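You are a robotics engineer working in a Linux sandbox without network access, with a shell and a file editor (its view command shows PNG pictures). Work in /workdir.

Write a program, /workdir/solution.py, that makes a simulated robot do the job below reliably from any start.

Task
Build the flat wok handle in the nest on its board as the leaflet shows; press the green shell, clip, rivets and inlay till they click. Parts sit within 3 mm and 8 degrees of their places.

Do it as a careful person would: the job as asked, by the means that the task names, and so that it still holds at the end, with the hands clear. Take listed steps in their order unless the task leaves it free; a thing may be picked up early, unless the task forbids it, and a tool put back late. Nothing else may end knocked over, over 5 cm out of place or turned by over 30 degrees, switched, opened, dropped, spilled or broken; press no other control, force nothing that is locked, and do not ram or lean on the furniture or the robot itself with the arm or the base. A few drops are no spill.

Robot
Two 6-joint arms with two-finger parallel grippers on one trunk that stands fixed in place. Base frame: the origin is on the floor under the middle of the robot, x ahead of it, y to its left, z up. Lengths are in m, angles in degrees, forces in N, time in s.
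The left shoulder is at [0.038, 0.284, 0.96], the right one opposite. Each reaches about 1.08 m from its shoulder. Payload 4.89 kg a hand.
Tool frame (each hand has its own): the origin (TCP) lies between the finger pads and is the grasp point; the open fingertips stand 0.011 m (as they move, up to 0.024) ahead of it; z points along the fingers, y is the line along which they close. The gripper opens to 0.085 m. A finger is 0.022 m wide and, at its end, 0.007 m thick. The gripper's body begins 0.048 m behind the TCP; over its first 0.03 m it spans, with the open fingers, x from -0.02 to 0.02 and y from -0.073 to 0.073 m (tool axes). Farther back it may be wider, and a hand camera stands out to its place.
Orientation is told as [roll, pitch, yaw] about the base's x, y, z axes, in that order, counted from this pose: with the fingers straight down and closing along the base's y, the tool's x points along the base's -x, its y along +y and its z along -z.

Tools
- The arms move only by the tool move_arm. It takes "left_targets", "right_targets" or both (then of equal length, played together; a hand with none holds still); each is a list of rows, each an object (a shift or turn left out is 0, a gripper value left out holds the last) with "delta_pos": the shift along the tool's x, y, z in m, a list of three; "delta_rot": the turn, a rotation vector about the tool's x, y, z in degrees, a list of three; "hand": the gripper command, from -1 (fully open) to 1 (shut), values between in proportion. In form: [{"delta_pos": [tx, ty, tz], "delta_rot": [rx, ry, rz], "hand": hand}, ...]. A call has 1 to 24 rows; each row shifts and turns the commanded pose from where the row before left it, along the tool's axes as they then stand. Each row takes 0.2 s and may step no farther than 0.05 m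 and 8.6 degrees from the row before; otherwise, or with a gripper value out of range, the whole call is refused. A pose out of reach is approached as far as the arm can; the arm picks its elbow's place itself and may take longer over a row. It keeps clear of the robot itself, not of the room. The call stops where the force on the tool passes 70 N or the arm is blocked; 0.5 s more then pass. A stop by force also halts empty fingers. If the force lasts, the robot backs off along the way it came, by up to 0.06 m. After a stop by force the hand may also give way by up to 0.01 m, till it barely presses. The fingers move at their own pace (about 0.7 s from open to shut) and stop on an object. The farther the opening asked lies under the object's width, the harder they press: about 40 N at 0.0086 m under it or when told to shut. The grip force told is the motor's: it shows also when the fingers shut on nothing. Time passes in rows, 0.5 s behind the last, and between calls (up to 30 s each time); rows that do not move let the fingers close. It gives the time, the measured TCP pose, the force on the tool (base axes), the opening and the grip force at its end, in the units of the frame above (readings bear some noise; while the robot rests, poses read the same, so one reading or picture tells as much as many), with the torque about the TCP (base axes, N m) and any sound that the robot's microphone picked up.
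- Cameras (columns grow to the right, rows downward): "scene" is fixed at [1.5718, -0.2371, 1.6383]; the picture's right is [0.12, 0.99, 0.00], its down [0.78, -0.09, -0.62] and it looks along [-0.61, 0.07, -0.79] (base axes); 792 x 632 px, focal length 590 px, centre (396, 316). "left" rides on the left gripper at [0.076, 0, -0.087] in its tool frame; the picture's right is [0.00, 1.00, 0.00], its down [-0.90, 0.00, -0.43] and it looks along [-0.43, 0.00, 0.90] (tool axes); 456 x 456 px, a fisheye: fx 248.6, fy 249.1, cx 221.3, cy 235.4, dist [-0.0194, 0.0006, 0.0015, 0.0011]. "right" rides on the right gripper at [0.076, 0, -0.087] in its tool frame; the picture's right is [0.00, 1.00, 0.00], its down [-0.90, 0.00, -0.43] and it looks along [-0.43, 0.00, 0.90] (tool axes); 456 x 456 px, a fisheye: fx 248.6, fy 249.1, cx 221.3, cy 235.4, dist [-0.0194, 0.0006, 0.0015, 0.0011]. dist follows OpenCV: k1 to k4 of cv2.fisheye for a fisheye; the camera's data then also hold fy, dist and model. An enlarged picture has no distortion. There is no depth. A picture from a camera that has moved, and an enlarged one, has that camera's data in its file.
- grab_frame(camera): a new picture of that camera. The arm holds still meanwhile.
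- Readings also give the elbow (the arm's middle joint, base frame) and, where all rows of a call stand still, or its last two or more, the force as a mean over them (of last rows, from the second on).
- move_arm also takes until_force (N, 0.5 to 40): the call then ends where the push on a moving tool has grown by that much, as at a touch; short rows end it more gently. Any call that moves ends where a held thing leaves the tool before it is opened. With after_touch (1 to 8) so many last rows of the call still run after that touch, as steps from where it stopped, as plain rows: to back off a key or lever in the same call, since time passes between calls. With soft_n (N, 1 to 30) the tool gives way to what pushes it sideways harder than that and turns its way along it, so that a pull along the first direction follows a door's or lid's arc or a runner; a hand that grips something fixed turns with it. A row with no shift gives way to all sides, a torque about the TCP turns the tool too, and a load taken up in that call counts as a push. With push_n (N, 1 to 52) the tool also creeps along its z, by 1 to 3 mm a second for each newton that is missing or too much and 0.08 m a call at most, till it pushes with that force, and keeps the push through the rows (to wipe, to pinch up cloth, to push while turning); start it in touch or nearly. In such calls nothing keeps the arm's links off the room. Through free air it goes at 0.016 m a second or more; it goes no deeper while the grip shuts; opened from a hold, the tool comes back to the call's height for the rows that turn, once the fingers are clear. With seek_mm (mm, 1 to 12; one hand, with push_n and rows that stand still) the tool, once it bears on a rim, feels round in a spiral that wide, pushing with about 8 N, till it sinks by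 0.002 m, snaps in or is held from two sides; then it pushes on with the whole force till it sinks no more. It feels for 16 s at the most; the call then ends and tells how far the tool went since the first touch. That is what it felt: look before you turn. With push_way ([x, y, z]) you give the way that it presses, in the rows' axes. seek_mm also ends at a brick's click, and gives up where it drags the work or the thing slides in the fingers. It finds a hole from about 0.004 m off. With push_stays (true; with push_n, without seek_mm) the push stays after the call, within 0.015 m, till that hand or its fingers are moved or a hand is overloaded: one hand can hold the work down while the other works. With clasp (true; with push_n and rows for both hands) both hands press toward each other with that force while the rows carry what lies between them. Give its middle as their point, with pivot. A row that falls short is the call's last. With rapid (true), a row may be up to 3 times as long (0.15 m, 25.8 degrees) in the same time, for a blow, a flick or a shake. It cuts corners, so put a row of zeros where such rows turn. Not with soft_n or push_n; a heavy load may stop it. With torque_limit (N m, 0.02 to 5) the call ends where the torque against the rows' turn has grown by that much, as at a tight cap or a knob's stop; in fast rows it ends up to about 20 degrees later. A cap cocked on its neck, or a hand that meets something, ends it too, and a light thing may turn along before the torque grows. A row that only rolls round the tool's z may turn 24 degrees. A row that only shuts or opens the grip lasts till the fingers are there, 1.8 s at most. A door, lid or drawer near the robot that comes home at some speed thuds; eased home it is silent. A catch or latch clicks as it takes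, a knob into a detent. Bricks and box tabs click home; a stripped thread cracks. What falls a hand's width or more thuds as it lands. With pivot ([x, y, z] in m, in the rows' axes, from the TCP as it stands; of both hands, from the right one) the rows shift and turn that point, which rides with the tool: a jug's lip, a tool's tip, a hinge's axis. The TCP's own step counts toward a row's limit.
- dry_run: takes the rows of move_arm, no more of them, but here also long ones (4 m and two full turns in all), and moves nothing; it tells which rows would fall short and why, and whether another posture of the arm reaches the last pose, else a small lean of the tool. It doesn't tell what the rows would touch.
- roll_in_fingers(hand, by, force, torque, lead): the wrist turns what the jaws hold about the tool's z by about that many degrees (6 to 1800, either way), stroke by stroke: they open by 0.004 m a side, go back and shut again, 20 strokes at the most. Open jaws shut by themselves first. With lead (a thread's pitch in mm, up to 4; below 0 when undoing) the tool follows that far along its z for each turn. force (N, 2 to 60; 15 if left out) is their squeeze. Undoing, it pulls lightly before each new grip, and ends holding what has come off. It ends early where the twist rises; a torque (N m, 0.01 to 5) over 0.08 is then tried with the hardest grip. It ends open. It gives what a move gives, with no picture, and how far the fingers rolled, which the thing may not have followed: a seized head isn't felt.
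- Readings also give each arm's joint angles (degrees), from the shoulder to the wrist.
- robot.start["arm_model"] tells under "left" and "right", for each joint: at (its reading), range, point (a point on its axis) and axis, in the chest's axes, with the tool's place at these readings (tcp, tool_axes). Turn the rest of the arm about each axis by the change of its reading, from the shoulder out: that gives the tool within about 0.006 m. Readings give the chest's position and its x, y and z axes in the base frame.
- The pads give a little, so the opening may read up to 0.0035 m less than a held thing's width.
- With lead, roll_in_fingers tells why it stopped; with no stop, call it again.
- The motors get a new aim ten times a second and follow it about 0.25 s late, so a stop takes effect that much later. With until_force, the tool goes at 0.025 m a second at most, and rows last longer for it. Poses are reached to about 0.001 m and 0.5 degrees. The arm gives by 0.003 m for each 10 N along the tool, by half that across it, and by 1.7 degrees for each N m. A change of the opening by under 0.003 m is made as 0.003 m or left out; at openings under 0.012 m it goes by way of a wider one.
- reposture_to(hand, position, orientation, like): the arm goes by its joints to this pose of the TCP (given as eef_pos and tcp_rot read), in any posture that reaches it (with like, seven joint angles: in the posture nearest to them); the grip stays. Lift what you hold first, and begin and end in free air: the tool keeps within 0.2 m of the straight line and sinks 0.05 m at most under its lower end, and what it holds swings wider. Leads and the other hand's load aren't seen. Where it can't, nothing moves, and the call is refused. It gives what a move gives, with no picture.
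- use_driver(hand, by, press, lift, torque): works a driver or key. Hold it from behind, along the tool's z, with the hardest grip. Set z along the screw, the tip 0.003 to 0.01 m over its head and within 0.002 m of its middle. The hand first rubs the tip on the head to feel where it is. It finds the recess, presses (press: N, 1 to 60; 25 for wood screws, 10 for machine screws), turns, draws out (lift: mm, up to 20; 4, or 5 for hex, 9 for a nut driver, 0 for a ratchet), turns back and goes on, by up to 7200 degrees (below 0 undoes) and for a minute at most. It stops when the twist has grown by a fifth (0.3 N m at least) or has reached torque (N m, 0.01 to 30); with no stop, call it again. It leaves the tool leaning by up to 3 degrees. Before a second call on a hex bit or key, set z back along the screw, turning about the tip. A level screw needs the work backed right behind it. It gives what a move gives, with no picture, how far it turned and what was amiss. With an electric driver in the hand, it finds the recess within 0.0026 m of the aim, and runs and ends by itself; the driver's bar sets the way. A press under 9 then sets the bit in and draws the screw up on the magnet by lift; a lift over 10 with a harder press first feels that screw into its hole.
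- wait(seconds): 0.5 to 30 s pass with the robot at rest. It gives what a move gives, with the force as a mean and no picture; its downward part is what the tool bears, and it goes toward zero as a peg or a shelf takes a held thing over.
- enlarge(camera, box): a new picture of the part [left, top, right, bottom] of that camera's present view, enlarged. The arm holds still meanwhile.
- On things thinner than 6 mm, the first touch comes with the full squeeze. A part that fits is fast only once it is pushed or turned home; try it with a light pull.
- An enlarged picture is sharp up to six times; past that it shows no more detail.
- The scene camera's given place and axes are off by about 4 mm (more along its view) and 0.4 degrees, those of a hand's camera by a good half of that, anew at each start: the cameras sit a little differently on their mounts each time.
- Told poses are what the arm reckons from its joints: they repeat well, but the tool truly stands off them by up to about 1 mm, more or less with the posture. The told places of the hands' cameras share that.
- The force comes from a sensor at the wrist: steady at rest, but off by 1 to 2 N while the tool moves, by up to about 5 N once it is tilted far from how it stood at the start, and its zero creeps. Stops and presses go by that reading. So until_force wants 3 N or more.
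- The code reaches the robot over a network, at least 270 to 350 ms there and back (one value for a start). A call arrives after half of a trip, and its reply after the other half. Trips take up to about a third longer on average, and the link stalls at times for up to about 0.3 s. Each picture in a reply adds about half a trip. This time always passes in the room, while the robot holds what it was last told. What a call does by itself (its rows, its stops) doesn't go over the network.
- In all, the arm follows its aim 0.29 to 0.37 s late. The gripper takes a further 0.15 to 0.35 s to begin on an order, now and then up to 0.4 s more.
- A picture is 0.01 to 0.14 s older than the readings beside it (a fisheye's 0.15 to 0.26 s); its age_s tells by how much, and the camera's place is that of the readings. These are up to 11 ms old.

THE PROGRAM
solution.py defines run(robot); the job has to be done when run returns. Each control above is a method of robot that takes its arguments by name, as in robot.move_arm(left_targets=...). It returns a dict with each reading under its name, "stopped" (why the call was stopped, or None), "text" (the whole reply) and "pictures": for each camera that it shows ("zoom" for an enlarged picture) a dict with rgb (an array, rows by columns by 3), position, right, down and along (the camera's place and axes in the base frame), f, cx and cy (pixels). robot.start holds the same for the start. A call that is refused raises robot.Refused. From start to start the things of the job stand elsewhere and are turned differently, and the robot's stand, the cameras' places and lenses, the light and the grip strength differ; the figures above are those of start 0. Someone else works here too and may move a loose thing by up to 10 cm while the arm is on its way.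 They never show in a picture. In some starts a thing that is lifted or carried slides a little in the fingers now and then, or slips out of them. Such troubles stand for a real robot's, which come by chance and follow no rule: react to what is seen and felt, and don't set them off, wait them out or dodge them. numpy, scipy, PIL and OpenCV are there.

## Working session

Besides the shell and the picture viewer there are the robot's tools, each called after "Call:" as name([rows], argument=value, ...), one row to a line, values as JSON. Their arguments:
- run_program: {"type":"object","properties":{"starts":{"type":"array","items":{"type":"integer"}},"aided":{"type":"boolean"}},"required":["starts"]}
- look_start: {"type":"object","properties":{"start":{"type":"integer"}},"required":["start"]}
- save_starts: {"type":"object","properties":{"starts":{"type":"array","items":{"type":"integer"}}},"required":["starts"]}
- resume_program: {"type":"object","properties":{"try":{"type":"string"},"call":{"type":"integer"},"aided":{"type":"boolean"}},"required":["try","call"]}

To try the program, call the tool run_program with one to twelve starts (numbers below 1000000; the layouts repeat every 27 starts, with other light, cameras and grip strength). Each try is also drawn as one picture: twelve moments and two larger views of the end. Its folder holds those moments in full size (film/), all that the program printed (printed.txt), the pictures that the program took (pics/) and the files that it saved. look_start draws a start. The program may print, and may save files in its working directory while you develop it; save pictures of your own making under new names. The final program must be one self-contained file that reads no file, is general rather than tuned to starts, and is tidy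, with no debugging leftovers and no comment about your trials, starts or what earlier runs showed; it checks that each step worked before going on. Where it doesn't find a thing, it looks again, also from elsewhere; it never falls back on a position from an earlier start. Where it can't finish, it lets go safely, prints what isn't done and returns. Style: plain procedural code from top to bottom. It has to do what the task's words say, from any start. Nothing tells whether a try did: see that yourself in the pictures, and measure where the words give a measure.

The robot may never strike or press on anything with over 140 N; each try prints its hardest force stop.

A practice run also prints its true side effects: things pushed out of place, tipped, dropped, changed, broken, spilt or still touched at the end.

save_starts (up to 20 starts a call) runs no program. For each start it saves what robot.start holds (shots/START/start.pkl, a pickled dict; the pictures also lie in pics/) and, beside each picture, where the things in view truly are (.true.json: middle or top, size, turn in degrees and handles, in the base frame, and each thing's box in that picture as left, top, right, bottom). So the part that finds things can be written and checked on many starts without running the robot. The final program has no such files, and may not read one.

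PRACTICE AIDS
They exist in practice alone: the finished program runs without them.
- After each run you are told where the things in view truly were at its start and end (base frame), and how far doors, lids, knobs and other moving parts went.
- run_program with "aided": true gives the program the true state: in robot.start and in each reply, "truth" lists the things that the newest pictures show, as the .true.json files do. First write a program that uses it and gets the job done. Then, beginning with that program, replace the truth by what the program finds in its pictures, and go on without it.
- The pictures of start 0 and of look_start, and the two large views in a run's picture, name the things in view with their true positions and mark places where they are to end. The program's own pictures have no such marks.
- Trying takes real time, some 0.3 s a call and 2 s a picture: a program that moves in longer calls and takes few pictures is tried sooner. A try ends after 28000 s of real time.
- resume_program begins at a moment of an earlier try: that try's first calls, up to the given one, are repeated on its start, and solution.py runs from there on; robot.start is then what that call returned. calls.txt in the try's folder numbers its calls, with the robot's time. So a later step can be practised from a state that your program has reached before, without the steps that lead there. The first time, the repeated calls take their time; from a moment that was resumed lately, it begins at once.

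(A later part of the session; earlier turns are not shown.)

```bash
cd /workdir && cat src/c_fit.py src/a_geom.py
```

```text
# ---------------------------------------------------------------- fitting models to the edges in pictures

STATE = {}
MOUNT = {'left': np.eye(4), 'right': np.eye(4)}
WOOD, USUAL_WOOD = {}, np.array([5.33, 5.24, 5.04])
CLEAR_EDGE = 200


def make_view(picture, camera):
    """A picture with its camera and its colour gradients, scaled to the picture's grain."""
    rgb = np.array(picture['rgb'], np.uint8)
    image = cv2.GaussianBlur(np.log(np.float32(rgb) + 30), (0, 0), 1.0)
    gx, gy = cv2.Scharr(image, -1, 1, 0) / 32, cv2.Scharr(image, -1, 0, 1) / 32
    level = max(0.012, 3.5 * float(np.median(np.sqrt((gx * gx + gy * gy).sum(2)))))
    told = frame(picture['right'], picture['down'], picture['along'], 1000 * np.array(picture['position']))
    told[:3, :3] = Rotation.from_matrix(told[:3, :3]).as_matrix()
    gx, gy = (np.int16(np.round(CLEAR_EDGE / level * g)) for g in (gx, gy))
    return {'rgb': rgb, 'gx': gx, 'gy': gy, 'camera': camera, 'told': told, 'f': picture['f'],
            'centre': np.array([picture['cx'], picture['cy']]) - 0.5, 'screens': [], 'likeness': {}, 'maps': {}}


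def camera_pose(view):
    return view['told'] @ MOUNT[view['camera']]


def project(view, points):
    q = apply(inv(camera_pose(view)), points)
    return q[..., :2] / np.maximum(q[..., 2:], 1) * view['f'] + view['centre']


def sample(image, pixels):
    pixels = pixels.astype(np.float32)
    return cv2.remap(image, pixels[..., 0], pixels[..., 1], cv2.INTER_LINEAR, borderMode=cv2.BORDER_CONSTANT)


def in_picture(view, pixels, margin=3):
    (height, width), x, y = view['rgb'].shape[:2], pixels[..., 0], pixels[..., 1]
    return (x > margin) & (y > margin) & (x < width - 1 - margin) & (y < height - 1 - margin)


def ramp(values, zero, one):
    return np.clip((values - zero) / (one - zero), 0, 1)


def likeness(view, colour):
    """How much each pixel looks like that colour (0 to 1), judged against the board's wood."""
    if colour not in view['likeness']:
        logs = np.log(cv2.GaussianBlur(np.float32(view['rgb']), (0, 0), 0.8) + 12)
        logs = logs - WOOD.get(view['camera'], USUAL_WOOD)
        light, red, yellow = logs.mean(2), logs[..., 0] - logs[..., 1], logs[..., 1] - logs[..., 2]
        warm, untinted = red + yellow, ramp(red, -0.28, -0.2) * ramp(red, 0.3, 0.15)
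        pale = ramp(warm, -0.05, -0.18) * untinted * ramp(light, -1, -0.6)
        black = ramp(light + 2.5 * warm, -0.7, -1.1) * untinted * ramp(light, -0.2, -0.45)
        green, glare = ramp(red, -0.14, -0.3) * ramp(yellow, -0.2, -0.1), 0.7 * pale * ramp(light, -0.4, -0.1)
        view['likeness'][colour] = {
            'pale': pale, 'black': black, 'neutral': np.maximum(pale, black), 'green': np.maximum(green, glare),
            'red': ramp(red - yellow, 0.2, 0.6), 'brass': ramp(yellow, 0.15, 0.35)}[colour].astype(np.float32)
    return view['likeness'][colour]


def colour_fit(sort, inner, outer):
    """How well the likeness on the two sides of an edge suits its sort."""
    suits = np.where(sort == BORDER, inner * (1 - 0.65 * outer), np.where(sort == INSIDE, np.minimum(inner, outer), 1))
    return 0.1 + 0.9 * suits


def draw_edges(model, T, view, crop=True):
    """The model's visible edge samples at pose T: places in the model and the camera, pixels, normals and so on."""
    eye = camera_pose(view)
    M = inv(eye) @ T
    origin = inv(M)[:3, 3]
    key = tuple(np.round(np.r_[40 * unit(origin), 8 * np.log(np.linalg.norm(origin)), 4 * T[2, :3]]))
    if len(model['seen from']) > 1500:
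        model['seen from'].clear()
    if key not in model['seen from']:
        model['seen from'][key] = visible_edges(model, origin, T[2, :3])
    points, tangents, lengths, sorts = model['seen from'][key]
    q, t = apply(M, points), tangents @ M[:3, :3].T
    depth = np.maximum(q[:, 2:], 1)
    pixels = q[:, :2] / depth * view['f'] + view['centre']
    along = t[:, :2] - q[:, :2] / depth * t[:, 2:]
    keep = q[:, 2] > 20
    if crop:
        keep &= in_picture(view, pixels) & ~hidden(apply(T, points), eye[:3, 3], view['screens'])
    edges = {'points': points, 'seen': q, 'pixels': pixels, 'normals': unit(along)[:, ::-1] * [1, -1],
             'lengths': lengths * np.linalg.norm(along, axis=1), 'sorts': sorts}
    return {key: values[keep] for key, values in edges.items()}


def match_edges(view, colour, edges, reach, beside):
    """Offset along each normal to the likeliest edge within reach (pixels), and how clear that edge is (0 to 1)."""
    normals, steps = np.float32(edges['normals']), np.arange(-np.ceil(reach) - 1, np.ceil(reach) + 2, dtype=np.float32)
    line = np.float32(edges['pixels'])[:, None] + steps[:, None] * normals[:, None]
    nx, ny = normals[:, :1, None], normals[:, 1:, None]
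    side = normals[:, None, ::-1] * np.float32([1, -1])
    gx, gy = (np.float32(sample(view[g], line - side) + sample(view[g], line + side)) / CLEAR_EDGE
              for g in ('gx', 'gy'))
    across, along = (np.sqrt(np.einsum('ijk,ijk->ij', g, g)) / 2 for g in (gx * nx + gy * ny, gy * nx - gx * ny))
    left, here, right = across[:, :-2], across[:, 1:-1], across[:, 2:]
    strength = np.where((here > left) & (here >= right), np.maximum(here - 1.5 * along[:, 1:-1], 0), 0)
    suits = colour_fit(edges['sorts'][:, None], *(sample(likeness(view, colour), line[:, 1:-1] + k * normals[:, None])
                                                  for k in (-beside, beside)))
    best = np.argmax(np.minimum(strength, 12) ** 0.6 * suits * np.exp(-(steps[1:-1] / reach) ** 2), axis=1)
    pick = np.arange(len(best)), best
    fine = 0.5 * (left - right)[pick] / np.minimum((left - 2 * here + right)[pick], -1e-6)
    return steps[1:-1][best] + np.clip(fine, -0.5, 0.5), np.clip(strength[pick] - 0.4, 0, 1) * suits[pick]


def edge_equations(model, T, view, reach):
    """Misfits (mm), weights, the misfits' derivatives by the model's twist and by the camera's, and full weights."""
    edges = draw_edges(model, T, view)
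    points, q, normals = edges['points'], edges['seen'], edges['normals']
    if len(points) < 4:
        return np.zeros(0), np.zeros(0), np.zeros((0, 6)), np.zeros((0, 6)), np.zeros(0)
    scale = view['f'] / q[:, 2]
    reach = max(reach * scale.mean(), 1.8)
    offset, clear = match_edges(view, model['colour'], edges, reach, float(max(2, 0.7 * scale.mean())))
    normal = np.c_[normals, -dot(normals, q[:, :2]) / q[:, 2]]
    own = normal @ (inv(camera_pose(view)) @ T)[:3, :3]
    full = edges['lengths'] * np.where(edges['sorts'] == BORDER, 1, 0.5)
    weight = full * clear / (1 + (offset / (0.5 * reach)) ** 2)
    return offset / scale, weight, np.hstack([own, cross(points, own)]), -np.hstack([normal, cross(q, normal)]), full


def stiffness_of(T, spread, axes=np.eye(4)):
    """The stiffness that holds pose T within spread (3 x mm, 3 x degrees) along the given axes."""
    R = np.kron(np.eye(2), axes[:3, :3].T @ T[:3, :3])
    return R.T @ np.diag(1 / np.r_[spread[:3], np.radians(spread[3:])] ** 2) @ R


def fit(model, T, views, stiffness, reaches, anchor, slack):
    """The pose near T that lays the model's edges on those of the views, held to the anchor by the stiffness.

    Each camera may stand about slack mm off its reckoned place; the views are given back with their places mended.
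    """
    offsets, mended = np.zeros((len(views), 2)), views
    for reach in reaches:
        A = np.eye(6 + offsets.size) / slack ** 2
        A[:6, :6] = stiffness
        b = A @ np.r_[to_twist(inv(T) @ anchor), -offsets.ravel()]
        for i, view in enumerate(mended):
            misfit, weight, by_pose, by_camera, full = edge_equations(model, T, view, reach)
            weight *= 80 / max(full.sum(), 80) / reach
            J, at = np.c_[by_pose, by_camera[:, :2]], np.r_[:6, 6 + 2 * i, 7 + 2 * i]
            A[np.ix_(at, at)] += J.T * weight @ J
            b[at] += J.T * weight @ misfit
        step = np.linalg.solve(A + np.diag(np.r_[0.1, 0.1, 0.1, 3, 3, 3, np.zeros(offsets.size)]), b)
        T, offsets = T @ from_twist(step[:6]), offsets + step[6:].reshape(-1, 2)
        mended = [dict(view, told=view['told'] @ shift(*offset, 0)) for view, offset in zip(views, offsets)]
    return T, mended


def support(model, T, views, reach=0.7):
    """The share of the model's visible edges that the views show.

    A model's least length of edges counts in any pose, lest its plain back seem to fit better than its patterned face.
    """
    found = total = 0.0
    for view in views:
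        _, weight, _, _, full = edge_equations(model, T, view, reach)
        found, total = found + weight.sum(), total + full.sum()
    return found / (max(total, model.get('least', 0) * len(views)) + 3)


def edge_maps(view, colour, cell):
    """Coarse maps of where the view has edges of each sort and of each of 16 directions, in cells of so many pixels."""
    if (colour, cell) not in view['maps']:
        power = np.float32(view['gx']) ** 2 + np.float32(view['gy']) ** 2
        gx, gy = (np.take_along_axis(view[g], power.argmax(2)[..., None], 2)[..., 0] for g in ('gx', 'gy'))
        y, x = np.nonzero(cv2.Canny(gx, gy, 0.25 * CLEAR_EDGE, 0.55 * CLEAR_EDGE, L2gradient=True))
        clear = np.clip(np.sqrt(power[y, x].sum(1)) / CLEAR_EDGE - 0.4, 0, 1)
        normals, angle = unit(np.float32(np.c_[gx[y, x], gy[y, x]])), np.arctan2(gy[y, x], gx[y, x]) * 8 / np.pi
        sides = [likeness(view, colour)[tuple(np.clip(np.round(np.c_[x, y] + k * normals).astype(int), 0,
                                                      np.array(gx.shape[::-1]) - 1).T[::-1])] for k in (-2, 2)]
        maps = np.zeros((3, 16, gx.shape[0] // cell + 1, gx.shape[1] // cell + 1), np.uint8)
        for sort, flip, k in np.ndindex(3, 2, 3):
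            way = np.round(angle).astype(int) + k - 1
            value = clear * np.clip(1.7 - np.abs(way - angle), 0, 1) * colour_fit(sort, sides[flip], sides[1 - flip])
            np.maximum.at(maps[sort], ((way + 8 * flip) % 16, y // cell, x // cell), np.uint8(255 * value))
        flat = maps.reshape(-1, maps.shape[-1])
        near, far = (cv2.dilate(flat, np.ones((n, n), np.uint8)) for n in (3, 5))
        blend = cv2.addWeighted(cv2.addWeighted(flat, 0.35, near, 0.45, 0), 1, far, 0.2, 0)
        view['maps'][colour, cell] = blend.reshape(maps.shape)
    return view['maps'][colour, cell]


def sweep(model, T, view, offsets, grain, count=60):
    """How much of the model's edges the view shows to about grain mm, and of how much, for T shifted by each offset."""
    edges = draw_edges(model, T, view, crop=np.abs(offsets).max() < 15)
    if len(edges['lengths']) < 4:
        return np.zeros((2, len(offsets)))
    weights = np.cumsum(edges['lengths'] * np.where(edges['sorts'] == BORDER, 1, 0.5))
    picks = np.searchsorted(weights, (np.arange(count) + 0.5) / count * weights[-1])
    cell = min((2, 3, 5, 8), key=lambda size: abs(size - grain * view['f'] / edges['seen'][picks, 2].mean()))
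    maps = edge_maps(view, model['colour'], cell)
    height, width = maps.shape[2:]
    lens = np.c_[np.diag([view['f'], view['f'], cell])[:, :2], np.r_[view['centre'] + 0.5, cell]] / cell
    moves = np.float32(lens @ (offsets @ camera_pose(view)[:3, :3]).T)
    x, y, z = np.float32(lens @ edges['seen'][picks].T)[..., None] + moves[:, None]
    x, y = np.int32(x / z), np.int32(y / z)
    inside = (x > 0) & (y > 0) & (x < width - 1) & (y < height - 1)
    way = np.round(np.arctan2(*edges['normals'][picks].T[::-1]) * 8 / np.pi).astype(int) % 16
    first_row = np.int32((16 * edges['sorts'][picks] + way) * height)
    found = maps.take((first_row[:, None] + y) * width + x, mode='clip') * inside
    return np.array([found.sum(0, np.int32) / 255, 0.15 * count + 0.85 * inside.sum(0, np.int32)]) * weights[-1] / count


def best_of(fits):
    return max(fits, key=lambda result: result[1], default=(None, 0))


def settle(model, T, views, spread, axes=np.eye(4), tries=8):
    """The best of several fits within spread (3 x mm, 3 x degrees, along the axes) of pose T, and its support."""
    random, spread = np.random.default_rng(0), np.array(spread, float)
    stiffness, grain = stiffness_of(T, spread, axes), np.clip(spread[:3].max() / 4, 0.8, 2)
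    starts = []
    for i in range(tries):
        angles = np.radians(spread[3:] * random.uniform(-1, 1, 3) * (i > 0))
        turned = from_twist(np.r_[0, 0, 0, axes[:3, :3] @ angles]) @ T
        turned[:3, 3] = T[:3, 3]
        offsets = spread[:3] * random.uniform(-1, 1, (300, 3)) @ axes[:3, :3].T
        found, total = sum(sweep(model, turned, view, offsets, grain) for view in views)
        scores = found / (total + 3)
        starts.append((scores.max(), shift(*offsets[np.argmax(scores)]) @ turned))
    starts = [T] + [pose for _, pose in sorted(starts, key=lambda start: -start[0])[:2]]
    slack = 0.5 if len(views) > 1 else 0.01
    fits = [fit(model, pose, views, stiffness, (2, 1.5, 1), T, slack) for pose in starts]
    pose = max(fits, key=lambda result: support(model, *result, 1))[0]
    pose, mended = fit(model, pose, views, stiffness, (1.2, 1, 0.6, 0.6, 0.5), T, slack)
    return pose, support(model, pose, mended)
"""Builds the flat wok handle in the nest on its board.

The parts are found by fitting edge models to enlarged pictures of the hand cameras. Each is gripped, lined up with the
handle by sight, lowered into its place by touch, pressed home if it clicks, and looked at before the next is taken.
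Lengths are in mm and angles in degrees.
"""
from itertools import product

import cv2
import numpy as np
from scipy.spatial import ConvexHull
from scipy.spatial.transform import Rotation

X, Y, Z = np.eye(3)
ORIGIN = np.zeros(3)


# ---------------------------------------------------------------- poses (4 x 4, in mm)

def unit(v):
    return v / (np.linalg.norm(v, axis=-1, keepdims=True) + 1e-12)


def dot(a, b):
    return (a * b).sum(-1)


def cross(a, b):
    return a[..., [1, 2, 0]] * b[..., [2, 0, 1]] - a[..., [2, 0, 1]] * b[..., [1, 2, 0]]


def turn(axis, degrees):
    T = np.eye(4)
    T[:3, :3] = cv2.Rodrigues(np.radians(degrees) * unit(np.array(axis, float)))[0]
    return T


def shift(x, y, z):
    T = np.eye(4)
    T[:3, 3] = x, y, z
    return T


def frame(x, y, z, origin):
    T = np.eye(4)
    T[:3] = np.transpose([x, y, z, origin])
    return T


def inv(T):
    return np.linalg.inv(T)


def apply(T, points):
    return np.asarray(points) @ T[:3, :3].T + T[:3, 3]


def from_twist(t):
    T = shift(*t[:3])
    T[:3, :3] = cv2.Rodrigues(np.array(t[3:], float))[0]
    return T


def to_twist(T):
    return np.r_[T[:3, 3], Rotation.from_matrix(T[:3, :3]).as_rotvec()]


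def turn_between(A, B):
    return np.degrees(np.linalg.norm(to_twist(inv(A) @ B)[3:]))


def is_near(A, B, mm, degrees):
    return np.linalg.norm((A - B)[:3, 3]) < mm and turn_between(A, B) < degrees


def angle_between(a, b):
    return np.degrees(np.arccos(np.clip(unit(a) @ unit(b), -1, 1)))


# ---------------------------------------------------------------- shapes

def box(x0, x1, y0, y1, z0, z1):
    return np.array([[x, y, z] for x in (x0, x1) for y in (y0, y1) for z in (z0, z1)], float)


def prism(outline, z0, z1):
    return np.array([[x, y, z] for x, y in outline for z in (z0, z1)], float)


def circle(x, y, z, radius, count=24):
    a = np.arange(count) * 2 * np.pi / count
    return np.c_[x + radius * np.cos(a), y + radius * np.sin(a), np.full(count, z)]


def lathe(x, y, profile):
    return np.vstack([circle(x, y, z, radius) for radius, z in profile])


def rounded(x0, x1, half, r0, r1, steps):
    """Outline of a rectangle whose corners at x0 and x1 have the radii r0 and r1."""
    a = np.linspace(0, np.pi / 2, steps + 1)
    side = np.vstack([np.c_[x0 + r0 - r0 * np.cos(a), half - r0 + r0 * np.sin(a)],
                      np.c_[x1 - r1 + r1 * np.sin(a), half - r1 + r1 * np.cos(a)]])
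    return np.vstack([side, side[::-1] * [1, -1]])


def planes_of(vertices):
    return np.unique(np.round(ConvexHull(vertices).equations, 6), axis=0)


def distance_to(solids, points):
    """How far the points lie outside the nearest of the convex solids (below 0: inside)."""
    return np.min([(points @ planes[:, :3].T + planes[:, 3]).max(-1) for planes in solids], axis=0)


def make_model(colour, solids, lines=(), spacing=1.5, plain=()):
    """Edge samples of convex solids (vertices, edge radius) and of closed lines on faces (points, normal).

    The plain solids take up room and hide edges, but show none of their own.
    """
    edges = []
    for vertices, radius in solids:
        hull = ConvexHull(vertices)
        for i, (simplex, around) in enumerate(zip(hull.simplices, hull.neighbors)):
            for k, j in enumerate(around):
                n1, n2 = hull.equations[i, :3], hull.equations[j, :3]
                if i < j and n1 @ n2 < 0.9999:
                    a, b = vertices[np.delete(simplex, k)]
                    edges.append((a, b, n1, n2, radius, n1 @ n2 < 0.8, True))
    for points, normal in lines:
        edges += [(a, b, normal, normal, 0, True, False) for a, b in zip(points, np.roll(points, 1, 0))]
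    rows, corners = [], []
    for a, b, n1, n2, radius, crease, outline in edges:
        length = np.linalg.norm(b - a)
        count = int(np.ceil(length / spacing))
        core = radius * (n1 + n2) / (1 + n1 @ n2)
        for t in (np.arange(count) + 0.5) / count:
            corners.append(a + t * (b - a))
            rows.append(np.r_[corners[-1] - core, unit(b - a), n1, n2, radius, length / count, crease, outline])
    rows, corners = np.array(rows), np.array(corners)
    bodies = [vertices for vertices, _ in solids] + list(plain)
    planes = [planes_of(vertices) for vertices in bodies]
    n1, n2 = rows[:, 6:9], rows[:, 9:12]
    covered = np.minimum(distance_to(planes, corners + 0.1 * n1 - 0.03 * n2),
                         distance_to(planes, corners + 0.1 * n2 - 0.03 * n1)) < 0
    flush = covered & (distance_to(planes, corners + 0.1 * (n1 + n2)) > 0)
    return {'colour': colour, 'edges': rows[~flush], 'solids': bodies, 'vertices': np.vstack(bodies[:len(solids)]),
            'planes': planes, 'own planes': planes[:len(solids)], 'seen from': {}}


def hidden(points, eye, solids):
    """Which of the points are behind one of the convex solids, seen from the eye."""
    out, columns = np.zeros(len(points), bool), np.float32(np.c_[points, np.ones(len(points))].T)
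    for planes in solids:
        start, end = np.float32(planes) @ columns + np.float32(0.08), np.float32(planes[:, :3] @ eye + planes[:, 3])
        front = end > 0
        near = (start[front] <= 0).all(0)
        if near.any():
            start = start[:, near]
            t = start / (start - end[:, None] + np.float32(1e-6))
            out[near] |= np.where(start[~front] > 0, t[~front], 0).max(0, initial=0) < t[front].min(0, initial=1)
    return out


BORDER, INSIDE, ANY = 0, 1, 2


def visible_edges(model, eye, up):
    """The model's edge samples that show from the eye (model frame): points, directions, lengths and sorts.

    A BORDER has the part's colour on one side only, which its direction tells; INSIDE has it on both sides.
    Pale parts take on the colour of the wood wherever they do not face up.
    """
    e = model['edges']
    ray = unit(eye - e[:, :3])
    front1, front2 = dot(ray, e[:, 6:9]), dot(ray, e[:, 9:12])
    outline = (front1 * front2 < 0) & (e[:, 15] > 0)
    keep = outline | ((front1 > 0.03) & (front2 > 0.03) & (e[:, 14] > 0))
    e, ray, outline, first = e[keep], ray[keep], outline[keep], front1[keep] > 0
    n1, n2 = e[:, 6:9], e[:, 9:12]
    middle, across = unit(n1 + n2), unit(cross(ray, e[:, 3:6]))
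    side = np.sign(dot(across, middle))
    points = e[:, :3] + e[:, 12:13] * np.where(outline[:, None], side[:, None] * across, middle)
    corner = e[:, :3] + e[:, 12:13] * (n1 + n2) / (1 + dot(n1, n2))[:, None]
    seen = ~hidden(corner, eye, model['planes'])
    beside = corner + 0.3 * side[:, None] * across
    border = outline & ~hidden(2 * beside - eye, eye, model['own planes'])
    sort = np.where(border, BORDER, INSIDE)
    if model['colour'] == 'pale':
        up1, up2 = n1 @ up > 0.75, n2 @ up > 0.75
        sharp_top = border & np.where(first, up1, up2) & (e[:, 12] < 1)
        sort = np.where(np.where(outline, sharp_top, up1 != up2), BORDER, ANY)
        side = np.where(outline, side, np.sign(dot(across, n2 - n1)) * np.where(up1, 1, -1))
    sort[e[:, 15] == 0] = ANY
    tangents = np.where(side[:, None] < 0, -e[:, 3:6], e[:, 3:6])
    return points[seen], tangents[seen], e[seen, 13], sort[seen]
```

```bash
cd /workdir && cat src/b_models.py src/e_board.py src/g_plan.py
```

```text
# ---------------------------------------------------------------- the parts, the board and what stands round it

STRIPE_PITCH = 4.9


def lower_shell_model():
    outer, inner = rounded(-82.6, 82.6, 17.6, 0, 14.6, 4), rounded(-82.6, 79.85, 14.85, 0, 11.85, 4)
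    solids = [(prism(outer, 0, 4.1), 0), (lathe(66.1, 0, [(11.15, 4.1), (11.15, 8.5)]), 0)]
    solids += [(box(-82.6, 68, s * 14.85, s * 17.6, 0, 8.55), 0.4) for s in (1, -1)]
    solids += [(prism([*outer[i:i + 2], *inner[i:i + 2]], 0, 8.55), 0.4) for i in range(5, 14)]
    solids += [(lathe(x, 0, [(3.9, 4.1), (3.9, 11.9), (2.6, 14.45)]), 0) for x in (-63.8, -37.8)]
    solids += [(box(x - 1.5, x + 1.5, -14.85, 14.85, 4.1, 8.5), 0.4) for x in (-17.1, 31.55)]
    nest = [box(-30, 50, s * 19, s * 27.5, 0, 5) for s in (1, -1)] + [box(83.6, 93, -12, 12, 0, 4.5)]
    nest += [box(-91.6, -83.4, s * 4, s * 16, 0, 3.5) for s in (1, -1)]
    return make_model('neutral', solids, [(circle(66.1, 0, 8.5, 8.5), Z)], 2, nest)


def green_shell_model():
    solids = [(prism(rounded(-83, 83, 18, 1, 15, 4), 12, 14.4), 0.3),
              (prism(rounded(68, 83, 18, 0, 15, 4), 0, 12), 0.3)]
    solids += [(box(-83, 68, s * 15, s * 18, 0, 12), 0.3) for s in (1, -1)]
    solids += [(box(-23.8, 49.8, s * 12.3, s * 13.8, 14.4, 15.6), 0) for s in (1, -1)]
    solids += [(box(13 + s * 35.3, 13 + s * 36.8, -12.3, 12.3, 14.4, 15.6), 0) for s in (1, -1)]
    holes = [circle(-64.05, 0, 14.4, 3.65), circle(-38.05, 0, 14.4, 3.65), circle(66.1, 0, 14.4, 8.35)]
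    return make_model('green', solids, [(line, Z) for line in holes], 2)


def tang_model():
    flange = np.array([[x, s * y, z] for x in (-36.5, -34.45) for s in (1, -1)
                       for y, z in ((11, 0), (23.45, 13.1), (23.45, 27))])
    lines = [(circle(x, 0, z, 4.68), n) for x in (-0.5, 25.5) for z, n in ((2.8, Z), (0, -Z))]
    lines += [(circle(z, y, x, 2.5, 12)[:, ::-1], n) for x, n in ((-36.5, -X), (-34.45, X))
              for y, z in ((17, 20.1), (-17, 20.1), (0, 8.1))]
    return make_model('pale', [(prism(rounded(-34.45, 36.5, 11, 0, 4.1, 2), 0, 2.8), 0), (flange, 0)], lines, 1.3)


def white_block_model():
    holes = [(circle(x, 0, s * 5.85, 4.68), s * Z) for x in (13, -13) for s in (1, -1)]
    return make_model('pale', [(prism(rounded(-24, 24, 11.5, 3.05, 3.05, 2), -5.85, 5.85), 0.3)], holes, 1.2)


def balance_block_model():
    return make_model('pale', [(box(-22, 22, -13.5, 13.5, -7, 7), 1.8)], [], 1.2)


def liner_model():
    tube = lathe(0, 0, [(7.2, -9.6), (7.65, -9.1), (7.65, 8.55), (6.75, 9.6)])
    return make_model('brass', [(tube, 0)], [(circle(0, 0, s * 9.6, 5.4), s * Z) for s in (1, -1)], 1)


def clip_model():
    legs = [(box(-5, 5, s * 18.45, s * 20.4, -10.9, 9.1), 0.5) for s in (1, -1)]
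    return make_model('pale', [(box(-5, 5, -20.4, 20.4, 9.1, 10.9), 0.5)] + legs, [], 1)


def rivet_model():
    head = lathe(0, 0, [(6, 0), (6, 5.85), (5.75, 6.4), (5.1, 6.65)])
    return make_model('black', [(head, 0), (lathe(0, 0, [(3.35, 0), (3.35, -6.4), (2.1, -8.05)]), 0)], [], 0.8)


def inlay_model():
    stripes = [(np.array([[x - 3.75, -8.55, 3], [x - 2, -8.55, 3], [x + 3.75, 8.55, 3], [x + 2, 8.55, 3]]), Z)
               for x in STRIPE_PITCH * np.arange(-6, 7)]
    return dict(make_model('red', [(box(-35, 35, -12, 12, -3, 3), 0.8)], stripes, 2), least=310)


MODELS = {'lower': lower_shell_model(), 'tang': tang_model(), 'white': white_block_model(),
          'balance': balance_block_model(), 'liner': liner_model(), 'green': green_shell_model(),
          'clip': clip_model(), 'rivet': rivet_model(), 'inlay': inlay_model()}

# The board's frame: origin in the middle of its top, x from the handle's neck to its eye, z up.
NEST = shift(125, -45, 0)
BOARD_HALF, BOARD_THICKNESS = np.array([250, 110]), 9
GROUND = [box(-250, 250, -110, 110, -9, 0), box(-700, 800, -146, 800, -60, -9), box(-214, -136, -78, -62, 0, 9),
          lathe(-90, -70, [(8.3, 0), (8.3, 10)]), lathe(-40, -70, [(8.3, 0), (8.3, 10)])]
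CLUTTER = [np.array([[x, y, z] for x in (297, 800) for y, z in ((-95, -9), (18, 275), (58, 275), (85, -9))]),
           lathe(-143, 327, [(90, -9), (163, 60), (163, 85)]), box(100, 300, 185, 500, -9, 70),
           box(270, 800, 140, 500, -9, 160), box(-700, -300, 230, 500, -9, 150), box(-700, 800, 460, 800, -9, 450)]


# ---------------------------------------------------------------- finding the board and calibrating the cameras

SHELL_BOX = box(-85, 85, -20, 20, 0, 14)


def top_view(view, plane, low, high, pitch):
    """The view laid flat on a plane's z = 0 between two corners: colours (rows go with x), and where they are known."""
    x, y = np.meshgrid(np.arange(low[0], high[0], pitch), np.arange(low[1], high[1], pitch), indexing='ij')
    pixels = project(view, apply(plane, np.stack([x, y, 0 * x], -1)))
    return sample(cv2.GaussianBlur(np.float32(view['rgb']), (0, 0), 0.7), pixels), in_picture(view, pixels)


def peaks(score, count, apart):
    """The highest cells of a score map, at least so many cells apart."""
    score, found = score.copy(), []
    for _ in range(count):
        i, j = np.unravel_index(np.argmax(score), score.shape)
        if score[i, j] == -np.inf:
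            break
        found.append((i, j))
        score[max(i - apart, 0):i + apart + 1, max(j - apart, 0):j + apart + 1] = -np.inf
    return found


def shell_guesses(view):
    """Poses of the lower shell, likeliest first: a long black bar with light wood all round."""
    low, pitch = np.array([400, -500]), 5
    rgb, known = top_view(view, shift(0, 0, BENCH_HEIGHT + 6), low, (1150, 450), pitch)
    bright, wood = np.log(rgb.max(2) + 15), np.log(rgb[..., 0] + 15)
    tint = bright - np.log(rgb.min(2) + 15)
    dark = np.where(known, bright + tint, 6).astype(np.float32)
    u, v = pitch * (np.indices((45, 45)) - 22)
    scores = []
    for yaw in np.radians(np.arange(0, 180, 5)):
        along, across = u * np.cos(yaw) + v * np.sin(yaw), v * np.cos(yaw) - u * np.sin(yaw)
        areas = [(np.abs(along) < 78) & (np.abs(across) < 14)]
        areas += [(np.abs(along) < 78) & (np.abs(across - 29 * s) < 6) for s in (1, -1)]
        areas += [(np.abs(along - 96 * s) < 7) & (np.abs(across) < 16) for s in (1, -1)]
        means = [cv2.filter2D(image, -1, np.float32(area / area.sum()))
                 for image, area in zip([dark] + 4 * [wood], areas)]
        scores.append((np.min(means[1:], axis=0) + np.mean(means[1:], axis=0)) / 2 - means[0])
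    scores, guesses = np.array(scores), []
    for i, j in peaks(scores.max(0), 3, 12):
        if scores[:, i, j].max() > 0.2:
            T = shift(*(low + pitch * np.array([i, j])), BENCH_HEIGHT) @ turn(Z, 5 * np.argmax(scores[:, i, j]))
            guesses.append(T)
    return guesses


def learn_wood(view, shell):
    """Notes what the wood round the lower shell looks like to this camera."""
    spots = np.mgrid[-120:121:4, -56:57:4, :1].reshape(3, -1).T
    pixels = project(view, apply(shell, spots[(np.abs(spots[:, 0]) > 96) | (np.abs(spots[:, 1]) > 30)]))
    colours = sample(view['rgb'], pixels[None, in_picture(view, pixels)])[0]
    WOOD[view['camera']] = np.log(np.median(colours, axis=0) + 12)
    view.update(likeness={}, maps={})


def adjust_mount(hand, T, views, pad_view):
    """Fits the camera's place on its hand to a view of the open fingers and views of the lower shell (near pose T).

    Each view of the shell may be off a little on its own, as the arm truly stands off its reckoned pose.
    Gives the shell's pose and the least support among the views.
    """
    model, fingers, count = MODELS['lower'], pad_model(FULLY_OPEN), len(views)
    MOUNT[hand], eye = np.eye(4), pad_view['told']
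    tool = eye @ inv(CAMERA)
    seen = settle(fingers, tool, [pad_view], (6, 6, 10, 0.2, 0.2, 0.2), eye, tries=20)[0]
    MOUNT[hand] = inv(eye) @ tool @ inv(seen) @ eye
    T = settle(model, T, views, (7, 7, 4, 0.1, 0.1, 2))[0]
    alone = [settle(model, T, [view], (2.5, 2.5, 1.5, 0.3, 0.3, 0.7), tries=4)[0] for view in views]
    own = np.array([to_twist(inv(view['told']) @ T @ inv(pose) @ view['told']) for view, pose in zip(views, alone)])
    spread = np.r_[50, 50, 0.5, 0.001, 0.001, 1, 2, 2, 3, [0.004] * 3, ([0.35] * 3 + [0.0008] * 3) * count]
    for reach in (1, 1, 0.7, 0.7, 0.5, 0.5):
        A, scores = np.diag(1 / spread ** 2), []
        b = -A @ np.r_[0, 0, T[2, 3] - BENCH_HEIGHT, T[2, 1], -T[2, 0], 0, to_twist(MOUNT[hand]), own.ravel()]
        sights = [(model, T, dict(view, told=view['told'] @ from_twist(t))) for view, t in zip(views, own)]
        for i, sight in enumerate(sights + [(fingers, tool, pad_view)]):
            misfit, weight, by_pose, by_camera, full = edge_equations(*sight, reach)
            J = np.zeros((len(misfit), len(spread)))
            J[:, 6:12] = by_camera
            if i < count:
                J[:, :6], J[:, 12 + 6 * i:18 + 6 * i] = by_pose, by_camera
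            A += J.T * weight @ J / reach
            b += J.T * weight @ misfit / reach
            scores.append(weight.sum() / (full.sum() + 3))
        step = np.linalg.solve(A, b)
        T, MOUNT[hand] = T @ from_twist(step[:6]), MOUNT[hand] @ from_twist(step[6:12])
        own += step[12:].reshape(-1, 6)
    return T, min(scores)


def on_level(T):
    """The pose on the board's top with the place and heading of T."""
    return shift(*T[:2, 3], BENCH_HEIGHT) @ turn(Z, np.degrees(np.arctan2(T[1, 0], T[0, 0])))


def set_board(shell):
    """Fixes the board's frame by the pose of the lower shell in its nest."""
    STATE['poses']['lower'] = on_level(shell)
    STATE['board'] = STATE['poses']['lower'] @ inv(NEST)


def find_shell():
    """Looks for the lower shell from high up, and gives a view of it."""
    for x, y in ((790, -110), (680, 30), (720, -280)):
        travel('right', shift(x, y, 1170) @ DOWN)
        overview = take_view('right', box(x - 240, x + 260, y - 240, y + 310, BENCH_HEIGHT, BENCH_HEIGHT))
        for guess in shell_guesses(overview):
            view = take_view('right', apply(guess, SHELL_BOX), 20)
            learn_wood(view, guess)
            T, score = best_of(settle(MODELS['lower'], guess @ turn(Z, way), [view], (7, 7, 0.5, 0.1, 0.1, 4), tries=16)
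                               for way in (0, 180))
            if score > 0.25:
                set_board(T)
                return view
    raise Trouble('the black lower shell was not found')


def calibrate(hand, far_views):
    """Finds how the hand's camera sits on its mount, and gives the lower shell's pose as that camera sees it."""
    shell, axes = STATE['poses']['lower'], STATE['board'][:3, :3]
    for spot, distance in ((-20, 210), (60, 240), (-100, 225)):
        views = []
        for toward, facing in (((-0.1, -0.2, 1), Y), ((-0.8, 0, 1), X), ((0.5, -0.3, 1), (-1, 0.2, 0))):
            look_from(hand, shell[:3, 3], toward, distance, facing=axes @ facing)
            views.append(take_view(hand, apply(shell, SHELL_BOX), 6))
        learn_wood(views[0], shell)
        look_from(hand, apply(STATE['board'], spot * X), (-0.2, -0.5, 1), 200, rays=(35,))
        pad_view = take_view(hand, apply(tool_pose(hand), np.vstack(finger_solids(FULLY_OPEN)[::2])), 4)
        T, score = adjust_mount(hand, shell, views + far_views, dict(pad_view, screens=[]))
        if score > 0.25:
            return T
    raise Trouble('the %s camera could not be calibrated' % hand)


# ---------------------------------------------------------------- choosing a grasp

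# Where each kind can be gripped: middle and half size of the block between the pads, the closing axis and a cost.
GRIPS = {
    'tang': [((-35.5, 0, 18), (1.03, 20, 9), 0, 0), ((0, 0, 1.4), (28, 11, 1.4), 1, 4)],
    'white': [(ORIGIN, (21, 11.5, 5.85), 1, 0), (ORIGIN, (24, 8.5, 5.85), 0, 2), (ORIGIN, (24, 11.5, 5.85), 2, 3)],
    'balance': [(ORIGIN, (20, 13.5, 5.5), 1, 0), (ORIGIN, (22, 11.5, 5.5), 0, 2), (ORIGIN, (20, 11.5, 7), 2, 3)],
    'liner': [(ORIGIN, (0, 7.65, 8.6), 1, 0), (ORIGIN, (6, 6, 9.6), 2, 3)],
    'green': [((x, 0, 7.2), (20, 18, 7.2), 1, abs(x) / 12) for x in (0, -35, 35, -60)]
    + [((0, 0, 7.2), (20, 18, 7.8), 2, 5)],
    'clip': [(ORIGIN, (5, 20.4, 10.9), 1, 0), ((0, 0, 10), (5, 18, 0.9), 0, 4), ((0, 0, 10), (5, 10, 0.9), 2, 4)],
    'rivet': [((0, 0, 2.9), (0, 6, 2.9), 1, 0), ((0, 0, -3.2), (0, 3.35, 3.2), 1, 4),
              ((0, 0, -0.7), (2, 2, 7.35), 2, 5)],
    'inlay': [(ORIGIN, (30, 12, 3), 1, 0), (ORIGIN, (35, 11, 3), 0, 3), (ORIGIN, (30, 11, 3), 2, 3)]}
# Room for each finger beside the part, and what it costs to make do with it when picking up and when letting go.
ROOMS = np.array([7, 4.5, 3.2, 2.2])
PICK_COSTS, RELEASE_COSTS = np.array([0, 1, 2.5, 5]), np.array([0, 0, 0.3, 1])


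def depth_in_pad(x, z):
    """How far points lie inside a pad's outline, with z counted from its tip."""
    return np.minimum(11 - np.abs(x), -z)


def stances_of(kind):
    """The ways to set the pads on a part: for each grip and lean, tool poses in the part's frame and their costs."""
    model, stances = MODELS[kind], []
    places = np.mgrid[-15:15.1:1 if kind == 'rivet' else 1.5, -6:13.1:1].reshape(2, -1).T
    for middle, half, axis, cost in GRIPS[kind]:
        closing, width = np.eye(3)[axis], 2 * half[axis]
        ahead = -X if axis == 2 else -Z
        face = np.unique(np.mgrid[-1:1:15j, -1:1:15j, -1:1:15j].reshape(3, -1).T * half * (1 - closing), axis=0)
        bulges = model['edges'][::2, :3] - middle
        bulges = bulges[np.abs(bulges[:, axis]) > half[axis] + 0.5]
        full = 11 / max(half @ np.abs(np.cross(closing, ahead)), 11)
        for lean in np.arange(0, 360, {'rivet': 5, 'clip': 7.5, 'green': 7.5}.get(kind, 15)):
            axes = shift(*middle) @ turn(closing, lean) @ frame(np.cross(closing, ahead), closing, ahead, ORIGIN)
            on_face, on_bulges = ((points @ axes[:3, [0, 2]]).T[:, None] - places.T[..., None]
                                  for points in (face, bulges))
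            held = np.clip(depth_in_pad(*on_face) / 2.6, 0, 1)
            good = (held.mean(1) > (0.06 if kind == 'inlay' else 0.15) * full) & (held.max(1) > 0.99)
            good &= depth_in_pad(*on_bulges).max(1, initial=-9) < -1
            if good.any():
                held, (slide, depth) = held[good], places[good].T
                tools = np.repeat(axes[None], len(held), axis=0)
                tools[:, :3, 3] = apply(axes, np.c_[slide, 0 * slide, depth - tip_ahead(width)])
                lever = held @ (face @ axes[:3, 0]) / held.sum(1)
                costs = cost + 5 * np.maximum(1 - held.mean(1) / full, 0) ** 2 + (lever / 6) ** 2 + (slide / 12) ** 2
                stances.append({'tools': tools, 'costs': costs, 'width': width, 'across': axis == 1 and cost == 0})
    return stances


def finger_outlines(width):
    """Points round both fingers, in slices from that width outward: through the fingers, then at each of the ROOMS."""
    pad = [(x, z) for x in (-11, 11) for z in np.arange(-35, 0, 4)] + [(x, 0) for x in np.linspace(-11, 11, 9)]
    link = [(x, z) for x in (-7.5, 7.5) for z in np.arange(-41, -4, 4)] + [(x, -5) for x in (-4, 0, 4)]
    offsets = np.r_[0, 3.2, 6.5, 6.5 + ROOMS[::-1]]
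    slices = []
    for offset in offsets:
        tip = tip_ahead(width + 2 * max(offset - 6.5, 0))
        slices.append([(x, s * (width / 2 + offset + out), tip + z) for outline, out in ((pad, 0), (link, 6.5))
                       for x, z in outline for s in (1, -1)])
    return np.array(slices)


def finger_costs(tools, outlines, maps, room_costs):
    """For tool poses that differ in place only: what the fingers' nearness to other things costs, and their room."""
    tools = inv(STATE['board']) @ tools
    places = np.float32(tools[:, None, None, :3, 3] - [*MAP_CORNER - 0.5, 0])
    points = np.float32(outlines @ tools[0, :3, :3].T) + places
    cells = np.int32(points[..., 0]) * MAP_SIZE[1] + np.int32(points[..., 1])
    near, roomy = (np.minimum.accumulate((points[..., 2] - maps[key].take(cells, mode='clip')).min(2), axis=1)[:, :2:-1]
                   for key in ('near', 'roomy'))
    costs = np.where(near > 0.6, room_costs + (np.maximum(2.6 - near, 0) / 1.4) ** 2 + 1.5 * (roomy < 0.5), np.inf)
    return costs.min(1), ROOMS[costs.argmin(1)]


def reach_costs(tools, steepest):
    """What it costs each hand to take each of the tool poses, as it is and turned half round."""
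    lean, skew = angle_between(tools[:, :3, 2], -Z), np.degrees(np.arcsin(np.clip(np.abs(tools[:, 2, 1]), 0, 1)))
    both = np.array([tools, tools @ HALF_TURN])
    sight = 90 - angle_between(both[..., :3, :3] @ CAMERA[:3, 3], Z)
    own = (lean / 35) ** 2 + (skew / 20) ** 2 + (np.maximum(40 - sight, 0) / 12) ** 2
    own = np.where((lean < steepest) & (skew < 42) & (sight > 12), own, np.inf)
    return np.array([solve_arm(hand, both)['cost'] + own for hand in SIDE])


def body_cost(hand, T, opening, maps):
    """What the nearness of the palm, the wrist and the arm to other things costs, also on the way in and out."""
    reach = solve_arm(hand, np.array([T, shift(0, 0, 45) @ T]))['cost'].max()
    if not np.isfinite(reach) or heights_above(maps['roomy'], apply(T, hand_points(opening)[1])).min() < 2:
        return np.inf
    palm = heights_above(maps['wide'], apply(T, hand_points(opening)[1])).min()
    arm = arm_clearance(hand, T, maps['wide'])
    return np.inf if palm < -12 or arm < 0 else (max(6 - palm, 0) / 8) ** 2 + (max(35 - arm, 0) / 16) ** 2


def alike(kind, T):
    """T, and the other poses in which the part is the same."""
    if kind in ROUND:
        level = np.degrees(np.arctan2(T[2, 1], T[2, 0])) if abs(T[2, 2]) < 0.99 else 0
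        return [T @ turn(Z, level + spin) for spin in range(0, 360, 15)]
    return [T, T @ HALF_TURN] if kind in TWO_WAY else [T]


def choose_grasp(name, goals, short, aside, worth):
    """The cheapest way to take the part to one of the goal poses, letting go up to short mm above it.

    None if there is no way that costs less than worth.
    With aside, the fingers come down so many mm off the part's middle, and push it clear as they close.
    """
    kind, pose = kind_of(name), STATE['poses'][name]
    ways_in = list(product(alike(kind, pose)[:12] if kind in ROUND else [pose], {aside, -aside}))
    spins, starts = np.array([(T, T @ shift(0, off, 0)) for T, off in ways_in]).swapaxes(0, 1)
    goals = np.array(goals)
    around, with_part = survey_map(others_than(name)), survey_map(STATE['poses'])
    hands, raised = list(SIDE), shift(0, 0, short) @ goals
    switch = np.array([0.7 * (hand != STATE['busy']) + 0.7 * (hand == 'left') for hand in hands])[:, None, None]
    options = []
    for stance in [stance for stance in STANCES[kind] if stance['across'] or not aside]:
        usual = stance['tools'][np.argmin(stance['costs'])]
        picks, places = reach_costs(starts @ usual, 70) + switch, reach_costs(raised @ usual, 93)
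        options.append(((picks.min(2) + places.min(2)).min() + stance['costs'].min(), stance, picks, places))
    best = {'cost': worth}
    for bound, stance, picks, places in sorted(options, key=lambda option: option[0]):
        if bound >= best['cost']:
            break
        tools, width = stance['tools'], stance['width']
        outlines, tables = finger_outlines(width), []
        for poses, reach, room_costs in ((starts, picks, PICK_COSTS), (raised, places, RELEASE_COSTS)):
            least = reach.min((0, 1))
            tried = [i for i in np.argsort(least)[:14] if least[i] < least.min() + best['cost'] - bound]
            tables.append({i: finger_costs(poses[i] @ tools, outlines, around, room_costs) for i in tried})
        ways = []
        for (i, (at_pick, pick_rooms)), (j, (at_place, place_rooms)) in product(tables[0].items(), tables[1].items()):
            costs = stance['costs'] + at_pick + at_place
            k = np.argmin(costs)
            ways += [(costs[k] + picks[h, f, i] + places[h, f, j], h, f, i, j, k, pick_rooms[k], place_rooms[k])
                     for h, f in np.ndindex(2, 2)]
        for cost, h, f, i, j, k, pick_room, place_room in sorted(ways)[:25]:
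            if cost >= best['cost']:
                break
            grip, opening, release = tools[k] @ turn(Z, 180 * f), width + 2 * pick_room, width + 2 * place_room
            cost += body_cost(hands[h], starts[i] @ grip, opening, with_part)
            cost += body_cost(hands[h], raised[j] @ grip, release, around)
            cost += 4 * sum(is_near(starts[i] @ grip, tool, 15, 20) for tool in STATE['tried'])
            if cost < best['cost']:
                best = {'cost': cost, 'hand': hands[h], 'grip': grip, 'to': goals[j], 'from': spins[i],
                        'aside': inv(spins[i]) @ starts[i], 'width': width, 'opening': opening, 'release': release}
    return best if 'hand' in best else None


STANCES = {kind: stances_of(kind) for kind in GRIPS}
```

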